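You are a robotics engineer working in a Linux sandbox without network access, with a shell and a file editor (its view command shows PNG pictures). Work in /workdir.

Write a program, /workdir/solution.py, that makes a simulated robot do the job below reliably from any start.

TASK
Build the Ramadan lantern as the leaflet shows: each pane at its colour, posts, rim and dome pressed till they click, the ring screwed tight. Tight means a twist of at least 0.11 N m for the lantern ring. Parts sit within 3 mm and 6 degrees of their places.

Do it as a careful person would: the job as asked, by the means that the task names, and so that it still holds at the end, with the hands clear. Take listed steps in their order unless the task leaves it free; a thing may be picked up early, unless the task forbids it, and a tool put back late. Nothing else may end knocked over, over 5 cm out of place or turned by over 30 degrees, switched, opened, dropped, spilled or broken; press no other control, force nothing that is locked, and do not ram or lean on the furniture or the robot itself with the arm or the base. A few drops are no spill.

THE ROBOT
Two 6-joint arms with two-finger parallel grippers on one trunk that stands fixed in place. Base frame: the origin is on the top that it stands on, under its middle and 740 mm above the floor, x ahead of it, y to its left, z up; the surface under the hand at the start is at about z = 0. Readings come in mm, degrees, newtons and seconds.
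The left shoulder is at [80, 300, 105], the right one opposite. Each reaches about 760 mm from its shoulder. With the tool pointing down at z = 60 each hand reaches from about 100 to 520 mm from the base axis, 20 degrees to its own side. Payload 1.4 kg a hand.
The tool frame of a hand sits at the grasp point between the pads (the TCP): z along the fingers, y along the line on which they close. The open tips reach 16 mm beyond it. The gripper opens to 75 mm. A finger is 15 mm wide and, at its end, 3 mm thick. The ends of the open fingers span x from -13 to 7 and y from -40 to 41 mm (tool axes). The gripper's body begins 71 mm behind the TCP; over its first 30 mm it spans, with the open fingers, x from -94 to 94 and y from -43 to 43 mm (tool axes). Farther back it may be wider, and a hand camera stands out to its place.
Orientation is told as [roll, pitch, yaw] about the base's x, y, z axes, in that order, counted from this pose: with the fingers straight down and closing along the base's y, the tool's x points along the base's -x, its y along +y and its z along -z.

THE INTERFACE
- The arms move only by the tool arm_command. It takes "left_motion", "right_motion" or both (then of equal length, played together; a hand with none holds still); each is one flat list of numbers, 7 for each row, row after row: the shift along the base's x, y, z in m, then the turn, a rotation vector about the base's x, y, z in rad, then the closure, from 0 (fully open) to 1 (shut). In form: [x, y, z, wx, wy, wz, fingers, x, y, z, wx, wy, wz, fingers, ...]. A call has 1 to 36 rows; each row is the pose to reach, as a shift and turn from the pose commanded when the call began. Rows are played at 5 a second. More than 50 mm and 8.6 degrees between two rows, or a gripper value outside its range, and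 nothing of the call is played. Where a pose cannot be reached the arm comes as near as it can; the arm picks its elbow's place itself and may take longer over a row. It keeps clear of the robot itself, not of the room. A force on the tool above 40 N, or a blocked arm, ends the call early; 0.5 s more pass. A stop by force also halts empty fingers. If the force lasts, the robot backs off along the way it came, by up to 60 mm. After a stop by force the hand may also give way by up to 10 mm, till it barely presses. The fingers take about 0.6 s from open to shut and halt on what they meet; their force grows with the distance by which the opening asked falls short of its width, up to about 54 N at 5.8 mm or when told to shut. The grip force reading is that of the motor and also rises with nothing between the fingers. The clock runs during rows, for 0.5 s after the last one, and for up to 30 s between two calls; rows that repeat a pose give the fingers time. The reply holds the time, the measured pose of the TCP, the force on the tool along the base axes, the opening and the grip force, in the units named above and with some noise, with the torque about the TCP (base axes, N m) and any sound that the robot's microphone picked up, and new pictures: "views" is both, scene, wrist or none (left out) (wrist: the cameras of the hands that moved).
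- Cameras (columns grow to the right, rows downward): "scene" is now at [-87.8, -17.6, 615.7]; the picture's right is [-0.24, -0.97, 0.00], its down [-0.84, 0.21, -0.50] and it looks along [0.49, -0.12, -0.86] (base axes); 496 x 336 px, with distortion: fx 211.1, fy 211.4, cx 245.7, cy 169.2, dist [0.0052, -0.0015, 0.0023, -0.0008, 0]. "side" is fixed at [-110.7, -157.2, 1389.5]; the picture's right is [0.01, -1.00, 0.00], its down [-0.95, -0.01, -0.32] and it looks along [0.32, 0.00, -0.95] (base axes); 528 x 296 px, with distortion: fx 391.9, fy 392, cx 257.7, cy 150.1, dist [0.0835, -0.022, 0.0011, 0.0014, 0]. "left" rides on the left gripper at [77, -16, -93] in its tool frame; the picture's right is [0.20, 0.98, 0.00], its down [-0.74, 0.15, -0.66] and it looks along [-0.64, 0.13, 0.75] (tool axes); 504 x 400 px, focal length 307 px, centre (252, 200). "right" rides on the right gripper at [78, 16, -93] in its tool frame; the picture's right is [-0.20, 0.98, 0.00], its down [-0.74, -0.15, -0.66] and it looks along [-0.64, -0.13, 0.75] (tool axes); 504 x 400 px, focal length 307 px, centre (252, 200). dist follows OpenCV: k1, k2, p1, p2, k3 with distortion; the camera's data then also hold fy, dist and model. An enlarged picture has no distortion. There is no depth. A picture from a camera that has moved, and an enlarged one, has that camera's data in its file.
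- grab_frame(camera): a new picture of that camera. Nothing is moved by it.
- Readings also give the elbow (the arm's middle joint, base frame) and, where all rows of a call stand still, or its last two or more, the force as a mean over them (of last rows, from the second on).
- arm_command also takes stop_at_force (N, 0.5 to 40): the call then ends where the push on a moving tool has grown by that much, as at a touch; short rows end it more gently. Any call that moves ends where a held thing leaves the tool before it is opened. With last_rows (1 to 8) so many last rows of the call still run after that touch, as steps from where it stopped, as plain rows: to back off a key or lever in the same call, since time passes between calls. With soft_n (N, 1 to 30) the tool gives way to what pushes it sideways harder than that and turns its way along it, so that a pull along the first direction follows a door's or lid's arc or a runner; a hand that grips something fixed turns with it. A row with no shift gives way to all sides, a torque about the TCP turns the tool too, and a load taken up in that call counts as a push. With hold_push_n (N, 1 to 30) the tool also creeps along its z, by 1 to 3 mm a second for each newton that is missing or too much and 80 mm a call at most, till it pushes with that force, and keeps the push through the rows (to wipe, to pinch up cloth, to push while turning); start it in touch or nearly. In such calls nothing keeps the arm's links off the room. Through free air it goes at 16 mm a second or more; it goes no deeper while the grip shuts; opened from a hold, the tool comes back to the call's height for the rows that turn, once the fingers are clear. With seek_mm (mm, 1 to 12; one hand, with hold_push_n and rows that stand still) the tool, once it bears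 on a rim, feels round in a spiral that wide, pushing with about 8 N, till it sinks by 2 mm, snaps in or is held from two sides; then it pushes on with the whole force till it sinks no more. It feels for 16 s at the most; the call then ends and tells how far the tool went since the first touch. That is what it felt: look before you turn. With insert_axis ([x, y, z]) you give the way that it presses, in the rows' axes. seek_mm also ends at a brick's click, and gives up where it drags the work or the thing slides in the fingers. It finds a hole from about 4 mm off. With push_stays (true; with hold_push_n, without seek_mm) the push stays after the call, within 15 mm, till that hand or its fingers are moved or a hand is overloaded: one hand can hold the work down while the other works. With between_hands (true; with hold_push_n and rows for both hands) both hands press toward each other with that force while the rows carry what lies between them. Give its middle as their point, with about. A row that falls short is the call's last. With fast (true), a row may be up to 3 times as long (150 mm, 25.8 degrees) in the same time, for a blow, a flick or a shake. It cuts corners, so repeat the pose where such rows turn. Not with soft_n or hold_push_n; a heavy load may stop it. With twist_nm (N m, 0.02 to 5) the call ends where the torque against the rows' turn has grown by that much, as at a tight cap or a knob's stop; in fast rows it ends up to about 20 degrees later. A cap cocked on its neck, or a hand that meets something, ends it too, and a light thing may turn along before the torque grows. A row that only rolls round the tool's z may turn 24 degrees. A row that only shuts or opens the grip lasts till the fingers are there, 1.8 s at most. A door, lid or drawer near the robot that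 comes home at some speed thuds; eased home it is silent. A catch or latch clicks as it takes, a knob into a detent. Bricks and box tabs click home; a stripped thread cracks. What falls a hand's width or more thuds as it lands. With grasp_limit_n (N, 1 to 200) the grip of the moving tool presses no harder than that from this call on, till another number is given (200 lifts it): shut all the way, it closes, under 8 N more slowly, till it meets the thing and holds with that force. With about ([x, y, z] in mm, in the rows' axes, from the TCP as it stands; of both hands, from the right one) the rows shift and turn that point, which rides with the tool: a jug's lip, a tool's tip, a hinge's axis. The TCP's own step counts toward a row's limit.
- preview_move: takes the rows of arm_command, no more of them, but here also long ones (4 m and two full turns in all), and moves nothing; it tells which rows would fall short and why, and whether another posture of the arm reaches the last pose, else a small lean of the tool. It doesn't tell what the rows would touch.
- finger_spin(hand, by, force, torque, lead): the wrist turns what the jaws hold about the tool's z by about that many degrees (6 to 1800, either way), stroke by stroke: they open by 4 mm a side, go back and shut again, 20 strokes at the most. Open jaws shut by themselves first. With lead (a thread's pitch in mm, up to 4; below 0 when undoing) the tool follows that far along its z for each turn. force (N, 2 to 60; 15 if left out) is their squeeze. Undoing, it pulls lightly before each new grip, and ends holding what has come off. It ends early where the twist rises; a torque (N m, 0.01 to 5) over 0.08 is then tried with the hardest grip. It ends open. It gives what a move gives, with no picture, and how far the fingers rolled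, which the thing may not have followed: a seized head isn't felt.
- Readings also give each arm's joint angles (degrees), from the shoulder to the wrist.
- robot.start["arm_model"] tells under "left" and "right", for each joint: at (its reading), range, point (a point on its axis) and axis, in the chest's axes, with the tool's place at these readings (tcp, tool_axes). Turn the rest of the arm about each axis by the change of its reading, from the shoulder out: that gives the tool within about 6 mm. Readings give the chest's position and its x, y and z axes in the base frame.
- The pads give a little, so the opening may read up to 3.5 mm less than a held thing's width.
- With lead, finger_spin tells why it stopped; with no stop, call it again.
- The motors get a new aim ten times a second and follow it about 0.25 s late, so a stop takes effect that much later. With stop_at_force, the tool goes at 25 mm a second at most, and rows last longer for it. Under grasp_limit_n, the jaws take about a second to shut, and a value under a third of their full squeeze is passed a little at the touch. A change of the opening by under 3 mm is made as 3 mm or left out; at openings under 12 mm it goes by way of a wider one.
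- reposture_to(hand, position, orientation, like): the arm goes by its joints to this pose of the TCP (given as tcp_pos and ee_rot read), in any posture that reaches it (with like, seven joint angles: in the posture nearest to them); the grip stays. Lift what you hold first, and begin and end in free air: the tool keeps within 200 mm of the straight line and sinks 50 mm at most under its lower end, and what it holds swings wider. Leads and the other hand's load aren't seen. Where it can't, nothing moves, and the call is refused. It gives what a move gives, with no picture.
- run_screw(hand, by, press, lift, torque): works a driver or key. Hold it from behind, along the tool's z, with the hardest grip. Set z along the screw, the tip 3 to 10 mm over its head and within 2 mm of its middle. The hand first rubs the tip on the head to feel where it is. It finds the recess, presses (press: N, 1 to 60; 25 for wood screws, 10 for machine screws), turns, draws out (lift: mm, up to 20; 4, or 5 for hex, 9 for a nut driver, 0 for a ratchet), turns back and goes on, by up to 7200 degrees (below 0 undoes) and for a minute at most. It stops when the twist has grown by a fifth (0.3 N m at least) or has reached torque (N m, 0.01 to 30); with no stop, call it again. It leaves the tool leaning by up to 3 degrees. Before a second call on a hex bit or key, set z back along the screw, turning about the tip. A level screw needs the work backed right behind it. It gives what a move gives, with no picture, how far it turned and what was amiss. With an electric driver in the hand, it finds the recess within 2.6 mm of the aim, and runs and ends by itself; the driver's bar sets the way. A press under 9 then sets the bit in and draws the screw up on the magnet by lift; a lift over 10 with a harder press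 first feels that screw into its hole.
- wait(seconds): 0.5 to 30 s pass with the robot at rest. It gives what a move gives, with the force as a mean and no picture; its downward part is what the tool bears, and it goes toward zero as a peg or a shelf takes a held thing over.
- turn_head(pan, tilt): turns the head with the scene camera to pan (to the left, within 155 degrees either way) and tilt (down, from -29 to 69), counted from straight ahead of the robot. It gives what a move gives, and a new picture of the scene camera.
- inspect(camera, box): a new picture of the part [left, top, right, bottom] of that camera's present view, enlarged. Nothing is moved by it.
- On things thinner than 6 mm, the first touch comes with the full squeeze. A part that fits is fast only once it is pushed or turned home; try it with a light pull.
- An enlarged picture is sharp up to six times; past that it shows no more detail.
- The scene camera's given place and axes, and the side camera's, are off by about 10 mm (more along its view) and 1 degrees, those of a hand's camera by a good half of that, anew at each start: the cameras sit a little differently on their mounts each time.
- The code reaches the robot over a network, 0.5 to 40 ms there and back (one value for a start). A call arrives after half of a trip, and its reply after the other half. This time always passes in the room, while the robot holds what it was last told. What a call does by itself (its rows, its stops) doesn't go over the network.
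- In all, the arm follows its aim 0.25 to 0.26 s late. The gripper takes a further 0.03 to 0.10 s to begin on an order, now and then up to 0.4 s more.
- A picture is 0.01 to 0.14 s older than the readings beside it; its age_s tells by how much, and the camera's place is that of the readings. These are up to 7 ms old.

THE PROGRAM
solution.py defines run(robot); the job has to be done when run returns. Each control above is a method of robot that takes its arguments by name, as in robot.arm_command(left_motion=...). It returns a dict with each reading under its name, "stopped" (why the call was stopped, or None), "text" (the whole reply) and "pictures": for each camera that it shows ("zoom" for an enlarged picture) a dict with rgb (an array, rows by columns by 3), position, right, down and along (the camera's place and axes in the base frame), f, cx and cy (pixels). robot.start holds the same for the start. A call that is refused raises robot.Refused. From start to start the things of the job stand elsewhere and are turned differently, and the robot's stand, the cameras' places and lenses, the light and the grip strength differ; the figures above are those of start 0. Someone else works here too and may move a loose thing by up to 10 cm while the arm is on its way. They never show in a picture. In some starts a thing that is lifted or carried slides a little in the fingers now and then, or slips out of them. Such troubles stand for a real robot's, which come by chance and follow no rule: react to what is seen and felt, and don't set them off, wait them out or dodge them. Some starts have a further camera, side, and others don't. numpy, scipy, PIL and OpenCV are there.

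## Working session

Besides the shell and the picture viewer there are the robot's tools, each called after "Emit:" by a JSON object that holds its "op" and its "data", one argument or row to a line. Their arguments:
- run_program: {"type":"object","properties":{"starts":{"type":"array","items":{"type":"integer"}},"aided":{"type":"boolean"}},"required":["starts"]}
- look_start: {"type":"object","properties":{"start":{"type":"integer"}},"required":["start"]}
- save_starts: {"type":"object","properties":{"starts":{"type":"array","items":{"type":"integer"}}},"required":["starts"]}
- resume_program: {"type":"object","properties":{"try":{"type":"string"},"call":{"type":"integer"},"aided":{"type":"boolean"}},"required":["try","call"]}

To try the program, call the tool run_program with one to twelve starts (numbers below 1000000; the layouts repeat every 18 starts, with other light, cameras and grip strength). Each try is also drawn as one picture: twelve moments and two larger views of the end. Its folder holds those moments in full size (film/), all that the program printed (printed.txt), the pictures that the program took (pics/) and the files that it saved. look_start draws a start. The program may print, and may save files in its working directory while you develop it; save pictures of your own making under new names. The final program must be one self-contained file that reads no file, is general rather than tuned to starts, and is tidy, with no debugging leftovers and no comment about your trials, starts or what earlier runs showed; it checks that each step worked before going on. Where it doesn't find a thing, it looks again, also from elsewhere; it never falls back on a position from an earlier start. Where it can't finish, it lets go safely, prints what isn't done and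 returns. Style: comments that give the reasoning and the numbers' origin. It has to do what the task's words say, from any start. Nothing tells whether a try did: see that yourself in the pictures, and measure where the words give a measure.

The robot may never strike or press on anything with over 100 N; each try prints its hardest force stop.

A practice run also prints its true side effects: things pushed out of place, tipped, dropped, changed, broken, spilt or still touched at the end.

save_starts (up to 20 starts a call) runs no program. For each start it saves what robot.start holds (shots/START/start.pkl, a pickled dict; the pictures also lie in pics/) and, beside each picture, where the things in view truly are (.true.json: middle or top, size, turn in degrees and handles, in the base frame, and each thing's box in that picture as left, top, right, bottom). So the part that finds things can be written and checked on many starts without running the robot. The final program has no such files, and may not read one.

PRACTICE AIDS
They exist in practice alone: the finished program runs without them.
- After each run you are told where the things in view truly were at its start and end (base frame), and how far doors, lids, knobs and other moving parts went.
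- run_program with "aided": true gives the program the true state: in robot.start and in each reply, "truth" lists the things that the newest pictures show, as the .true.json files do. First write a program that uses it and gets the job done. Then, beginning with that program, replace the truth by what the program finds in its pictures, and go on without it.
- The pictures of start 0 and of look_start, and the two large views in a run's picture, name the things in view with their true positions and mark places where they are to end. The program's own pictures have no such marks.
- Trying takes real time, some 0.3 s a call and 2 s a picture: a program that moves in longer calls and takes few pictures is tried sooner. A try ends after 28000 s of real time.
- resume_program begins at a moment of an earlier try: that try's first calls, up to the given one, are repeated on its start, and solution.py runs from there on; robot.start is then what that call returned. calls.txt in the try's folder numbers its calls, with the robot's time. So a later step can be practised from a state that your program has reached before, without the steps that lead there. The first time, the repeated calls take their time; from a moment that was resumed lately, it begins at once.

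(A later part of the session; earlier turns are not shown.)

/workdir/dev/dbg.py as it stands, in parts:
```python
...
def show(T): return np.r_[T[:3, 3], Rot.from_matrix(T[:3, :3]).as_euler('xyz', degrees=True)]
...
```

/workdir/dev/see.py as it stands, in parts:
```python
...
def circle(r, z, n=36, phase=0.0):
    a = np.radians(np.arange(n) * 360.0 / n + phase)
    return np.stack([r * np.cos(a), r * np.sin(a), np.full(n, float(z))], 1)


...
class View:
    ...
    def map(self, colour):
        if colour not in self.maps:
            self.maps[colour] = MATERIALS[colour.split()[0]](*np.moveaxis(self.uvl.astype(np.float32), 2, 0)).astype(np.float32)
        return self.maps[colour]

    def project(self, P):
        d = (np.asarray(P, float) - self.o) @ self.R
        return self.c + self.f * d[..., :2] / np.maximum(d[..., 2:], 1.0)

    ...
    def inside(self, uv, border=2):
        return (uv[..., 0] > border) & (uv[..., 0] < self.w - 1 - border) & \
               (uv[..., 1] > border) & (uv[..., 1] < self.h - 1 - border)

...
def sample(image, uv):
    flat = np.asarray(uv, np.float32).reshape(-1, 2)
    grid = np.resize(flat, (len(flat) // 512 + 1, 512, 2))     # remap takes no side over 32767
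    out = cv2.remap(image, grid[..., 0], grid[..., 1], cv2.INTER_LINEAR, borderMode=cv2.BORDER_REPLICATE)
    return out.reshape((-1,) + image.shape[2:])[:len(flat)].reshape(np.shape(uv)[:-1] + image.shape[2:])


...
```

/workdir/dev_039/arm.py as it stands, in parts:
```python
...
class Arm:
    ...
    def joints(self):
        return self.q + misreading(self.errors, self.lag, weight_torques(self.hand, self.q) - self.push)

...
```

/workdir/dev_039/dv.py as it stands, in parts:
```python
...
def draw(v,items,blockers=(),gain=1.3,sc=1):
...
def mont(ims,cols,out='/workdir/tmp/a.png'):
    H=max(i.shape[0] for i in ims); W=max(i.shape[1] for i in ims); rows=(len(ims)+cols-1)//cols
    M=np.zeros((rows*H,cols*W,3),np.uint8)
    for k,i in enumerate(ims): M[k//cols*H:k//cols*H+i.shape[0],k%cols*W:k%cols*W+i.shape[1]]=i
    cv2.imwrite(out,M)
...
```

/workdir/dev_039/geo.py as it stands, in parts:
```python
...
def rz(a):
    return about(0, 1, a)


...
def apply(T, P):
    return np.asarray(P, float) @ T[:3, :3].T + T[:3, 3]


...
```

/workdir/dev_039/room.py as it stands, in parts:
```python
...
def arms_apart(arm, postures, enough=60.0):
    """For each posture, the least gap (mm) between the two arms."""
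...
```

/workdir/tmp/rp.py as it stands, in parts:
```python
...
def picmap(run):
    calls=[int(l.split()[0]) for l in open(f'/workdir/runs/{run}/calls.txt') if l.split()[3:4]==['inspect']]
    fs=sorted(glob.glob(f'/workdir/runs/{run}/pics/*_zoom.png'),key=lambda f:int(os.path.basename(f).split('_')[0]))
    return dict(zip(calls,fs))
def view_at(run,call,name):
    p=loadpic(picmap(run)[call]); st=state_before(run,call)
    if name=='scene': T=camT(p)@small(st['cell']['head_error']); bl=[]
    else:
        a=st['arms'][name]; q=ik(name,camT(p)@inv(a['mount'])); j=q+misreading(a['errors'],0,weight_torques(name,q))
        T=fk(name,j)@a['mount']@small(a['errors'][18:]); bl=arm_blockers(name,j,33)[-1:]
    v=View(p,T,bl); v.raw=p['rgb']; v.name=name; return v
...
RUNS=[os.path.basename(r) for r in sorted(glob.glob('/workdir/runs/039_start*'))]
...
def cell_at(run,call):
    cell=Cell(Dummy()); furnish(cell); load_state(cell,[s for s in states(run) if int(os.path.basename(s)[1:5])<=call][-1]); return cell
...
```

```bash
cd /workdir; cat > tmp/w3.py <<'EOF'
exec(open('/workdir/tmp/rp.py').read())
def prof(views,outward,offsets):
    line = offsets[:, None, None] * outward + np.arange(-800, 800, 10)[:, None] * np.cross(Z, outward); s=0
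    for v in views:
        table, wall, beyond = (sample(v.map(colour), v.project(line + d * outward)) for colour, d in (('table', -4), ('wall', 4), ('wall', 16)))
        shown = v.inside(v.project(line)) & (line[..., 0] > 0)
        s=s+np.sum(table * np.minimum(wall, beyond) * shown, 1)
    return s
ims=[]
for run in RUNS:
    c=[int(l.split()[0][1:]) for l in open(f'/workdir/runs/{run}/log.txt') if 'survey_table' in l][-1]
    calls=[k for k in picmap(run) if k>c][:8]; V=[view_at(run,k,'scene') for k in calls]; s=run[-2:]
    for way,near in ((X, 400), (Y, 330), (-Y, 330)):
        off=np.arange(near,850,2.); yaws=np.arange(-4,4.1,.5); P=np.array([prof(V,apply(rz(y),way),off) for y in yaws]); i,j=np.unravel_index(P.argmax(),P.shape)
        s+=' | %.1f %d (%.0f; straight %.0f at %d)'%(yaws[i],off[j],P.max(),P[8].max(),off[P[8].argmax()])
        if way is X and run[-2:] in ('40','46','53'):
            v=V[6]; im=draw(v,[]); o=apply(rz(yaws[i]),way)
            for p in v.project(off[j]*o+np.arange(-200,500,20)[:,None]*np.cross(Z,o)): cv2.circle(im,tuple(p.round().astype(int)),1,(0,0,255),-1)
            ims.append(im)
    print(s)
mont(ims,3)
EOF
python3 tmp/w3.py
```

```text
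36 | -0.5 556 (39; straight 31 at 556) | 0.0 426 (81; straight 81 at 426) | -1.5 694 (19; straight 15 at 702)
37 | -1.0 548 (54; straight 38 at 546) | 0.0 428 (83; straight 83 at 428) | -2.5 688 (24; straight 20 at 702)
39 | 1.0 554 (35; straight 33 at 552) | 1.5 682 (7; straight 7 at 690) | 1.0 500 (56; straight 53 at 494)
40 | 1.0 558 (49; straight 32 at 558) | 2.5 426 (72; straight 59 at 438) | 1.0 696 (28; straight 24 at 690)
41 | -3.0 566 (49; straight 21 at 568) | -2.0 432 (83; straight 74 at 420) | -2.5 698 (25; straight 18 at 712)
42 | -0.5 554 (53; straight 48 at 556) | 1.0 418 (79; straight 76 at 424) | -0.5 706 (9; straight 8 at 708)
43 | -0.5 556 (49; straight 43 at 558) | 1.0 422 (81; straight 77 at 428) | -1.0 698 (30; straight 29 at 706)
45 | -4.0 560 (45; straight 15 at 566) | -2.5 428 (81; straight 64 at 412) | -3.0 700 (13; straight 7 at 712)
46 | 0.0 548 (48; straight 48 at 548) | 0.5 478 (66; straight 65 at 480) | 0.0 652 (23; straight 23 at 652)
49 | 0.0 506 (46; straight 46 at 506) | 1.0 474 (70; straight 68 at 480) | 0.0 654 (24; straight 24 at 654)
51 | 0.5 552 (48; straight 42 at 552) | 1.5 474 (69; straight 64 at 482) | 0.5 654 (14; straight 13 at 652)
53 | 0.5 552 (46; straight 46 at 552) | 1.0 426 (82; straight 79 at 432) | 0.0 702 (19; straight 19 at 702)
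```

View /workdir/tmp/a.png

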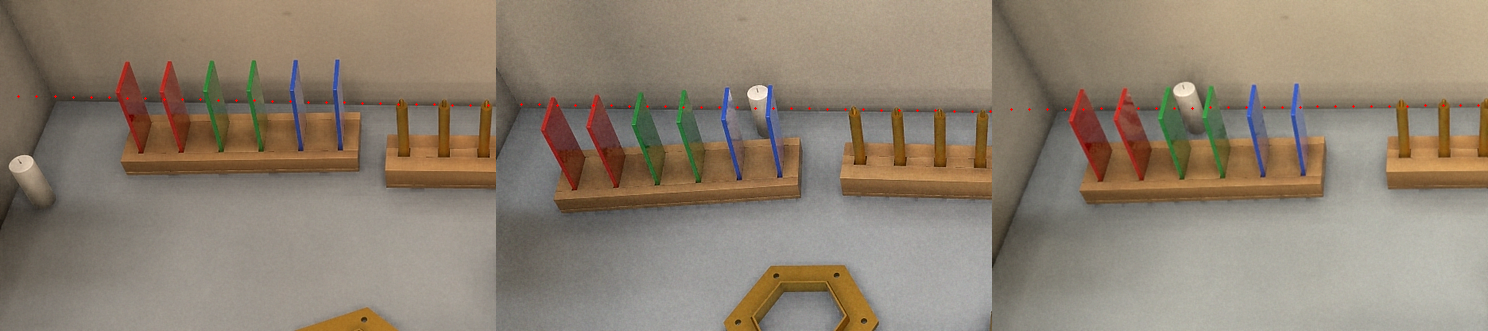

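```bash
cd /workdir; ls runs/039_start42/s0* | xargs -n1 basename | head -9 | tr '\n' ' '; cat > tmp/g2.py <<'EOF'
exec(open('/workdir/tmp/rp.py').read())
for c in (81,83):
    cell=cell_at('039_start42',c)
    for a in cell.arms.values(): print(a.hand,a.joints,show(a.T))
    print(arms_apart(cell.right,cell.right.joints[None],200.))
EOF
python3 tmp/g2.py; grep -E "^c(6[89]|7[0-2]|8[0-3]) " runs/039_start42/log.txt | grep -v "see scene" | cut -c1-220
```

```text
s0002_base.pkl s0041_base.pkl s0062_base.pkl s0068_rim.pkl s0080_rim.pkl s0082_rim.pkl s0084_rim.pkl s0085_rim.pkl s0088_base.pkl left [  0.1  -27.84  98.7   84.19  -0.34   0.24] [ 229.98  299.13  239.03 -179.55   24.95 -179.64]
right [ 69.33  47.52  51.38  70.63  -1.47 -12.2 ] [ 220.29  139.14   60.4   179.2    10.55 -123.07]
[4.9]
left [  0.07 -27.89  98.76  84.18  -0.13   0.27] [ 229.77  299.63  238.86 -179.75   24.94 -179.64]
right [ 69.35  48.46  45.9   77.72  -0.92 -12.15] [ 215.02  129.95   77.2   179.22    7.94 -122.92]
[2.79]
c68 site [190 10 0 0 0 -125.9] [272.2 -184.4 0 0 0 -102.9] 
c68 ===== shift rim 0 91.50 
c68 grasp rim 38.51 left [4.1 -36 24.5 180 10 180.] [-58.4 5.3 121.6 43.3 -2 -11.6] 
c70 see left rim [239.8 83.8 0.5 -0.1 -0.2 49.4] [0.78 -0.58 0.48 -0.14 -0.23 -0.32] 0.82 237 #28@70
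c70 grasp rim 38.88 right [4.1 -36 24.5 180 10 180.] [59.7 35.5 79.8 54.6 -2 -10.1] 
c80   TEXT ['right hand out of reach, approached as far as the arm can: row 3 (row 3: the arm would meet the other arm; short by 4.0 mm and 0.0 degrees)'] 
c81   TEXT ['right hand out of reach, approached as far as the arm can: row 1 (row 1: the arm would meet the other arm; short by 12.0 mm and 2.0 degrees)'] 
c81 TROUBLE rim the right arm fell short: out of reach follow:925 < travel:948 < put_down:1843 < shift:1861 < guarded:2343 
c81 ===== shift rim 2 124.00 
c82   TEXT ['right hand out of reach, approached as far as the arm can: row 5 (row 5: the arm would meet the other arm; short by 3.0 mm and 0.0 degrees)'] 
c83   TEXT ['right hand out of reach, approached as far as the arm can: row 2 (row 2: the arm would meet the other arm; short by 5.0 mm and 0.0 degrees)'] 
c83 TROUBLE rim the right arm fell short: out of reach follow:925 < travel:948 < put_down:1843 < shift:1861 < guarded:2343 
c83 ===== shift rim 3 126.70 xargs: basename: terminated by signal 13
```

```bash
cd /workdir && wc -l dev/*.py && cat dev/skills.py
```

```text
   180 dev/arm.py
    67 dev/body.py
   194 dev/cell.py
    86 dev/dbg.py
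    32 dev/dv.py
   235 dev/find.py
   163 dev/geo.py
    65 dev/kin.py
    10 dev/main.py
    55 dev/makers.py
    66 dev/parts.py
   166 dev/room.py
   349 dev/see.py
   222 dev/sim.py
   342 dev/skills.py
   526 dev/steps.py
    29 dev/t1.py
    40 dev/t10.py
    47 dev/t11.py
    16 dev/t12.py
    20 dev/t13.py
    18 dev/t14.py
    10 dev/t15.py
    15 dev/t16.py
    29 dev/t17.py
    25 dev/t18.py
    30 dev/t19.py
    33 dev/t2.py
    16 dev/t20.py
    14 dev/t21.py
    27 dev/t22.py
    19 dev/t3.py
    44 dev/t4.py
    24 dev/t5.py
    11 dev/t6.py
    26 dev/t7.py
    13 dev/t8.py
    28 dev/t9.py
    24 dev/tcom.py
    52 dev/x0.py
    34 dev/x1.py
  3402 total
# ---------------------------------------------------------------- taking a thing

class Hold:
    """Ways to take a thing: tool poses on it, what each costs, the opening to come with and its width there.

    bear is how far below the grasp to aim where the fingertips are to rest on a shoulder of the part, and
    lead is the length of the straight way up to the grasp."""

    def __init__(self, poses, costs, opening, width, bear=0.0, lead=40.0):
        self.poses, self.costs = poses.reshape(-1, 4, 4), np.broadcast_to(costs, poses.shape[:-2]).ravel()
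        self.opening, self.width, self.bear, self.lead = opening, width, bear, lead


def held_at(point, tilt, pad=(2, 0, 8)):
    """Tool poses that point along a part's x, tilted so far, and have this point of it on this spot of the pads."""
    return shifted(*point) @ ry(-np.asarray(tilt, float)) @ DOWN @ shifted(*-np.array(pad, float))


def on_axis(height, tilts):
    """Grasps on a round part with the fingertips' low corners at this height."""
    return held_at((0, 0, height + 4 * np.tan(np.radians(tilts))), tilts, (3, 0, TIP))


def ease(arm, poses, opening, ignore):
    """How comfortably the empty arm takes each of these tool poses: joint range to spare plus room.

    Other things being equal, the wrist is best left unrolled."""
    postures = ik(arm.hand, poses)
    spare = arm.margin(postures)
    score = np.full(spare.shape, -np.inf)
    if np.any(spare > 2):
        room = clearance(arm, postures[spare > 2], opening, ignore, loaded=False, alone=True, enough=12.0)
        score[spare > 2] = np.where(room > 0, np.minimum(spare[spare > 2], 14) + room, -np.inf)
    return score - 0.03 * np.abs(postures[..., 5])


def approach(T, distance):
    """The tool pose so far before a grasp: between straight up and straight back along the fingers."""
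    away = np.asarray(Z - 0.6 * T[..., :3, 2])
    out = np.array(T)
    out[..., :3, 3] += distance * away / np.linalg.norm(away, axis=-1, keepdims=True)
    return out


def ease_at(arm, poses, opening, ignore, height=30.0):
    """The same for a whole visit to each of these grasps: coming up to it, and moving straight up or down there."""
    score = ease(arm, poses, opening, ignore)
    for others_too in (approach(poses, 40), shifted(z=height) @ poses):
        open_yet = np.isfinite(score)
        score[open_yet] = np.minimum(score[open_yet], ease(arm, others_too[open_yet], opening, ignore))
    return score


def choose_grasp(cell, part, holds, goals, hover):
    """The way to take a part with which both taking it and setting it down at one of the goals are easiest.

    Returns the arm, the hold, the tool's pose on the part and the part's pose, turned to suit; or None."""
    best, choice = -np.inf, None
    for arm, hold in itertools.product(cell.arms.values(), holds):
        take = ease_at(arm, (part.T @ part.alike)[:, None] @ hold.poses, hold.opening, [part]) - hold.costs
        usable = np.flatnonzero(np.isfinite(take).any(0))
        if len(usable):
            score = take[:, usable] + ease_at(arm, goals[:, None] @ hold.poses[usable], hold.opening, [part], hover).max(0)
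            i, j = np.unravel_index(np.argmax(score), score.shape)
            if score[i, j] > best:
                best, choice = score[i, j], (arm, hold, hold.poses[usable[j]], part.T @ part.alike[i])
    note('grasp', part.name, best, *((choice[0].hand, choice[2], ik(choice[0].hand, choice[3] @ choice[2])) if choice else ()))
    return choice


def take(arm, part, hold, grasp):
    """Come up to a part, looking at it on the way, and close on it."""
    # A part in a holder is held to its place but may lean; on the table it is the other way round.
    doubt = {'shift': (4, 4, 2), 'tilt': (2, 2, 3)} if part.holder else {}
    arm.closure = 1 - hold.opening / FULL_OPENING
    arm.travel(approach(part.T @ grasp, hold.lead))
    if not see(arm, part, search=14, **doubt):
        raise Trouble('the %s is not where it was' % part.name)
    arm.line(approach(part.T @ grasp, 14))
    see(arm, part, search=0, **doubt)
    if hold.bear:
        arm.settle(shifted(z=9) @ part.T @ grasp, (2, 0, TIP))
        arm.line(shifted(z=-hold.bear) @ part.T @ grasp, step=3, touching=True)
    else:
        arm.settle(part.T @ grasp, (2, 0, 8), 1.5, 2)
    off = sixes(inv(arm.T) @ part.T @ grasp)
    note('at grasp', off)
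    arm.fingers(0)
    note('closed', arm.width, DBG['last'][arm.hand + '_gripper_force'])
    lean = math.degrees(math.asin(grasp[2, 1])) * part.round
    if not max(hold.width - 5.0, 1.0) < arm.width < hold.width + 2.5 + 0.3 * abs(lean):
        arm.fingers(hold.opening)
        arm.line(approach(arm.T, hold.lead))
        raise Trouble('the fingers missed the %s' % part.name)
    # The pads have centred the part between them and turned it flat against them.
    part.holder, part.seat, part.clicked = None, None, False
    arm.hold(part, small(off * [1, 0, 1, 0, 1, 0]) @ inv(grasp))
    if abs(lean) > 1:
        see_lean(arm)


def see_lean(arm):
    """Lift a round part that was taken askew, and see how far the pads have turned it flat."""
    part = arm.held
    arm.line(shifted(z=8) @ arm.T)
    view, pads = arm.cell.look(arm.hand, apply(part.T, part.points), 22), arm.T @ shifted(2, 0, 8)
    flat = np.cross(part.T[:3, 2], unit(part.T[:3, 2] - pads[:3, 1] * (part.T[:3, 2] @ pads[:3, 1])))
    fits = [fit([view], part.model, pose(turn(share * flat), pads[:3, 3]) @ shifted(*-pads[:3, 3]) @ part.T,
                1.5, 2.5, 3, pads, others(arm.cell, part)) for share in (1.0, 0.66, 0.33, 0.0)]
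    found = max(fits, key=lambda body: body.share * body.count)
    note('lean', [(round(b.share, 2), b.count) for b in fits], found.T, view=view, items=[(part.model, found.T)])
    part.T = found.T
    arm.hold(part, inv(arm.T) @ part.T)


def grab(cell, part, holds, goals, hover):
    """Take and lift a part so that it can be set down at one of the goals. Returns the arm, or None if no grasp will do."""
    for arm in cell.arms.values():
        if arm.held is part:
            return arm
    choice = choose_grasp(cell, part, holds, goals, hover)
    whole = part.holder or part
    if whole is part or whole.slack:
        arm = choice[0] if choice else cell.nearest_arm(part)
        if not look_over(arm, whole):
            raise Trouble('the %s is not where it was' % whole.name)
        choice = choose_grasp(cell, part, holds, goals, hover)
    if choice:
        arm, hold, grasp, part.T = choice
        take(arm, part, hold, grasp)
        arm.line(shifted(z=30) @ arm.T)
        note('lifted', arm.width)
        return arm


def easiest(arm, goals, hover):
    """Of the poses that would all do for the held part, the one that the arm reaches best."""
    score = ease_at(arm, goals @ inv(arm.grip), arm.width + 10, [arm.held], hover)
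    if np.isinf(score.max()):
        raise Trouble('the %s cannot be brought to its place as it is held' % arm.held.name)
    return np.argmax(score)


def let_go(arm, gap=14.0, away=35.0):
    """Open the fingers by so much and draw them away."""
    part, arm.held = arm.held, None
    arm.fingers(min(arm.width + gap, FULL_OPENING))
    arm.line(approach(arm.T, away))
    return part


# ---------------------------------------------------------------- bringing a part into the lantern

def lantern_body(cell, without=None):
    """The base with what is built into it. Panes and candle stand loosely, so nothing is measured by them."""
    model, parts = list(cell.base.model), [part for part in cell.parts_in(cell.base) if part is not without]
    for part in parts:
        for q in part.model:
            colour = 'gold' if q.colour == 'brass' else q.colour
            model.append(Piece(colour, q.points, q.normal, q.rough or colour in COLOURS + ('wax', 'white')).placed(part.seat))
    return Body(model, cell.base.T, (3, 3, 2), (0.6, 0.6, 1.2), blockers=others(cell, cell.base, *parts))


def facing(camera, target):
    return angle(target - camera[:3, 3], camera[:3, :3] @ (0, -0.2, 1)) < 25


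def watch(arm, target):
    """See to it that a second camera has this spot in view, past the lantern and across the holding hand's own view.

    That is the head's or the other hand's where they are, if they will do; else the other hand goes to a better place."""
    cell, other = arm.cell, arm.other
    choices = np.vstack([other.joints, other.joints, viewpoints(other, target, (190, 330), 1200, 80, (15, 75))])
    blockers = others(cell, arm.held) + arm_blockers(arm.hand, arm.joints, arm.width)
    spots, own = target + np.vstack([circle(7, 2, 6), circle(7, 18, 6)]), unit((target - cell.camera(arm.hand)[:3, 3])[:2])
    cameras = other.camera(choices)
    cameras[0] = cell.camera('scene')
    sight = target - cameras[:, :3, 3]
    sight /= np.linalg.norm(sight, axis=1, keepdims=True)
    score = np.abs(sight[:, 0] * own[1] - sight[:, 1] * own[0]) - np.abs(sight[:, 2] + 0.5) \
        - 0.003 * np.linalg.norm(choices - other.joints, axis=1) + 0.02 * np.minimum(arms_apart(other, choices), 50)
    score[:2] += 0.5, 0.3 if facing(cameras[1], target) else -9
    shortlist = np.union1d(np.argsort(-score)[:60], [0, 1])
    shown = np.array([1 - hidden(T[:3, 3], spots, blockers).mean() for T in cameras[shortlist]])
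    for best in shortlist[np.argsort(-score[shortlist] - 2.5 * shown)[:3]]:
        note('watch', best, len(choices), sight[best], score[best], shown[list(shortlist).index(best)])
        with contextlib.suppress(Trouble):
            return best < 2 or other.travel(choices[best], parking=True)


def measure(arm, part, search=0.0):
    """See the part and the lantern in the same pictures, so that no error of the arm comes between them.

    One camera tells little of a slide along its line of sight, so all three look. Returns the part's fit."""
    cell = arm.cell
    lantern = lantern_body(cell, part)
    around = apply(cell.base.T, np.vstack([q.points for q in lantern.model if not q.rough]))
    points = np.vstack([apply(part.T, part.points), around[around[:, 2] > part.T[2, 3] - 125]])
    near = cell.look(arm.hand, points, 8 + search)
    fit_together([(near, lantern, None)], 8)
    note('lantern', lantern.x[:3], np.degrees(lantern.x[3:]), lantern.share, lantern.count)
    sure, views = lantern.good(0.3, 30), []
    if sure:
        cell.put(cell.base, lantern.T)
    for name in ['scene'] + [arm.other.hand] * facing(cell.camera(arm.other.hand), points.mean(0)):
        far, seen = cell.look(name, points, 8 + search), lantern_body(cell, part)
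        fit_together([(far, seen, None)], 8)
        note('  far', name, seen.x[:3], seen.share, seen.count)
        if seen.good(0.5, 50):
            far.place(inv(seen.motion) @ far.T)
            views.append(far)
    if not sure and not views:
        note('  ', view=near, items=[(lantern.model, lantern.T, lantern.blockers)])
        raise Trouble('the lantern is not where it was')
    # A part that has slid in the fingers may also have swung about the pads.
    tries, pads, loose = [], arm.T @ shifted(2, 0, 8), 2.0 if search else 1.0
    for swing in (0, -9, 9, -18, 18) if search and part is arm.held else (0,):
        lantern = lantern_body(cell, part)
        if part is arm.held:
            body = Body(part.model, pads @ ry(swing) @ inv(pads) @ part.T, loose * np.array([1.3, 0.4, 1.3]),
                        loose * np.array([0.5, 1.3, 0.5]), pads, others(cell, part))
        else:
            body = Body(part.model, part.T, (loose, loose, 3), (1.5, 1.5, 6), blockers=others(cell, part))
        fit_together([(near, lantern, None), (near, body, None)] + [(far, body, lantern) for far in views], search)
        tries.append((body, lantern))
        note('held', swing, body.x[:3], np.degrees(body.x[3:]), body.share, body.count, 'rel', inv(lantern.T) @ body.T)
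        if body.good(0.5):
            break
    body, lantern = max(tries, key=lambda pair: pair[0].share * pair[0].count)
    for v in views: v.place(lantern.motion @ v.T)  # DBG
    cell.put(cell.base, lantern.T)
    for v in [near] + views: note('  ', view=v, items=[(part.model, body.T, others(cell, part)), (lantern.model, lantern.T, lantern.blockers)])
    if body.good(0.3) and part is arm.held:
        part.T, arm.grip = body.T, inv(arm.T) @ body.T
    return body


def tool_for(arm, place):
    """The tool pose that has the held part at this pose on the base."""
    return arm.cell.base.T @ place @ inv(arm.grip)


def offset(arm, place):
    """Shift (mm) and turn (degrees) of the held part from this pose on the base."""
    return sixes(inv(arm.cell.base.T @ place) @ arm.T @ arm.grip)


def bring(arm, place):
    """Carry the held part to this pose on the base, and see how it lies in the hand."""
    cell = arm.cell
    cell.put(cell.base, level(cell.base.T))
    arm.travel(tool_for(arm, place))
    watch(arm, apply(cell.base.T @ place, (0, 0, 0)))
    if not measure(arm, arm.held, 6).good(0.3) and not measure(arm, arm.held, 14).good(0.3):
        raise Trouble('the %s is not seen in the hand' % arm.held.name)


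def hover(arm, place, point=(0, 0, 0)):
    """Bring this point of the held part to where it is at this pose on the base, going by fresh pictures."""
    arm.line(tool_for(arm, place))
    for _ in range(3):
        measure(arm, arm.held)
        miss = norm(apply(arm.held.T, point) - apply(arm.cell.base.T @ place, point))
        arm.settle(tool_for(arm, place), apply(arm.grip, point), tries=2)
        note('hover', miss, offset(arm, place))
        if miss < 3.0:
            break


# Where to try next (mm) when a part bears on the edge of its opening.
NUDGES = [(0, 0), (0, 0)] + [tuple(p[:2]) for p in circle(2.5, 0, 3)]


def pecks(arm, entry, point=(0, 0, 0), depth=4.5):
    """Lower the held part into an opening, which it meets at the pose entry; where it bears, rub it round lightly.

    Yields each time that the part has sunk in, and goes on trying for as long as it is asked to."""
    def sunk():
        return (apply(arm.cell.base.T @ entry, point) - apply(arm.held.T, point))[2]

    for nudge in NUDGES:
        there = shifted(*nudge) @ entry
        hover(arm, shifted(z=3) @ there, point)
        arm.line(tool_for(arm, shifted(z=-depth) @ there), step=2, touching=True)
        note('peck', nudge, sunk(), offset(arm, entry), arm.force)
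        for radius in (1.6, 3.2):
            if sunk() < 0.45 * depth:
                round_trip = np.vstack([circle(radius, -depth, 8), (radius, 0, -depth), (0, 0, -depth)])
                arm.line(*[tool_for(arm, shifted(*p) @ there) for p in round_trip], step=2, touching=True)
                note('rub', radius, sunk(), offset(arm, entry), arm.force)
        if sunk() > 0.45 * depth:
            yield
        arm.line(shifted(z=max(4 + sunk(), 2)) @ arm.T, step=3, touching=True)
    raise Trouble('the %s finds no way into its place' % arm.held.name)


def downward(arm, force, point=(0, 0, 0)):
    """The joint torques that push this point of the held part straight down with so many newtons."""
    return arm.torques(np.r_[-force * Z, 0, 0, 0], apply(arm.grip, point))


def press(arm, seat, forces, point=(0, 0, 0)):
    """Press the held part straight down at this point of it, harder and harder, until it clicks."""
    for force in forces:
        there = shifted(z=-max(offset(arm, seat)[2], 0) - 1) @ arm.T
        arm.line(there, step=1, push=downward(arm, force, point), touching=True)
        note('press', force, arm.held.clicked, offset(arm, seat), arm.force, arm.width)
        if arm.held.clicked:
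            break
    arm.relax()
    return arm.held.clicked


def lower(arm, seat, beyond):
    """Let a loosely fitting part down to its seat; the command goes so far beyond it. Tells whether it got there."""
    arm.line(tool_for(arm, shifted(z=-beyond) @ seat), step=2, touching=True)
    note('lowered', offset(arm, seat), arm.force)
    return offset(arm, seat)[2] < 3.5


def check_seat(arm, part, search=0.0):
    """See whether a part that is not held sits at the seat that it was brought to. If it is only near it, note where it is."""
    cell, seat = arm.cell, part.seat
    part.holder, part.T = None, cell.base.T @ seat
    found = measure(arm, part, search)
    off = sixes(inv(cell.base.T @ seat) @ found.T)
    note('LEFT', part.name, off, found.share, found.count)
    if found.good(0.3) and norm(off[:3]) < 4.5 and norm(off[3:5]) < 6 and (part.clicked or not part.clicks):
        cell.set_in(part, cell.base, seat)
    elif found.good(0.5):
        part.T = found.T
    return found.good(0.5) or part.holder is cell.base


def leave(arm, gap):
    """Let go of the part and see that it sits in its place."""
    part = let_go(arm, gap)
    check_seat(arm, part)
    if part.holder is None:
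        raise Trouble('the %s is not seen in its place' % part.name)
```

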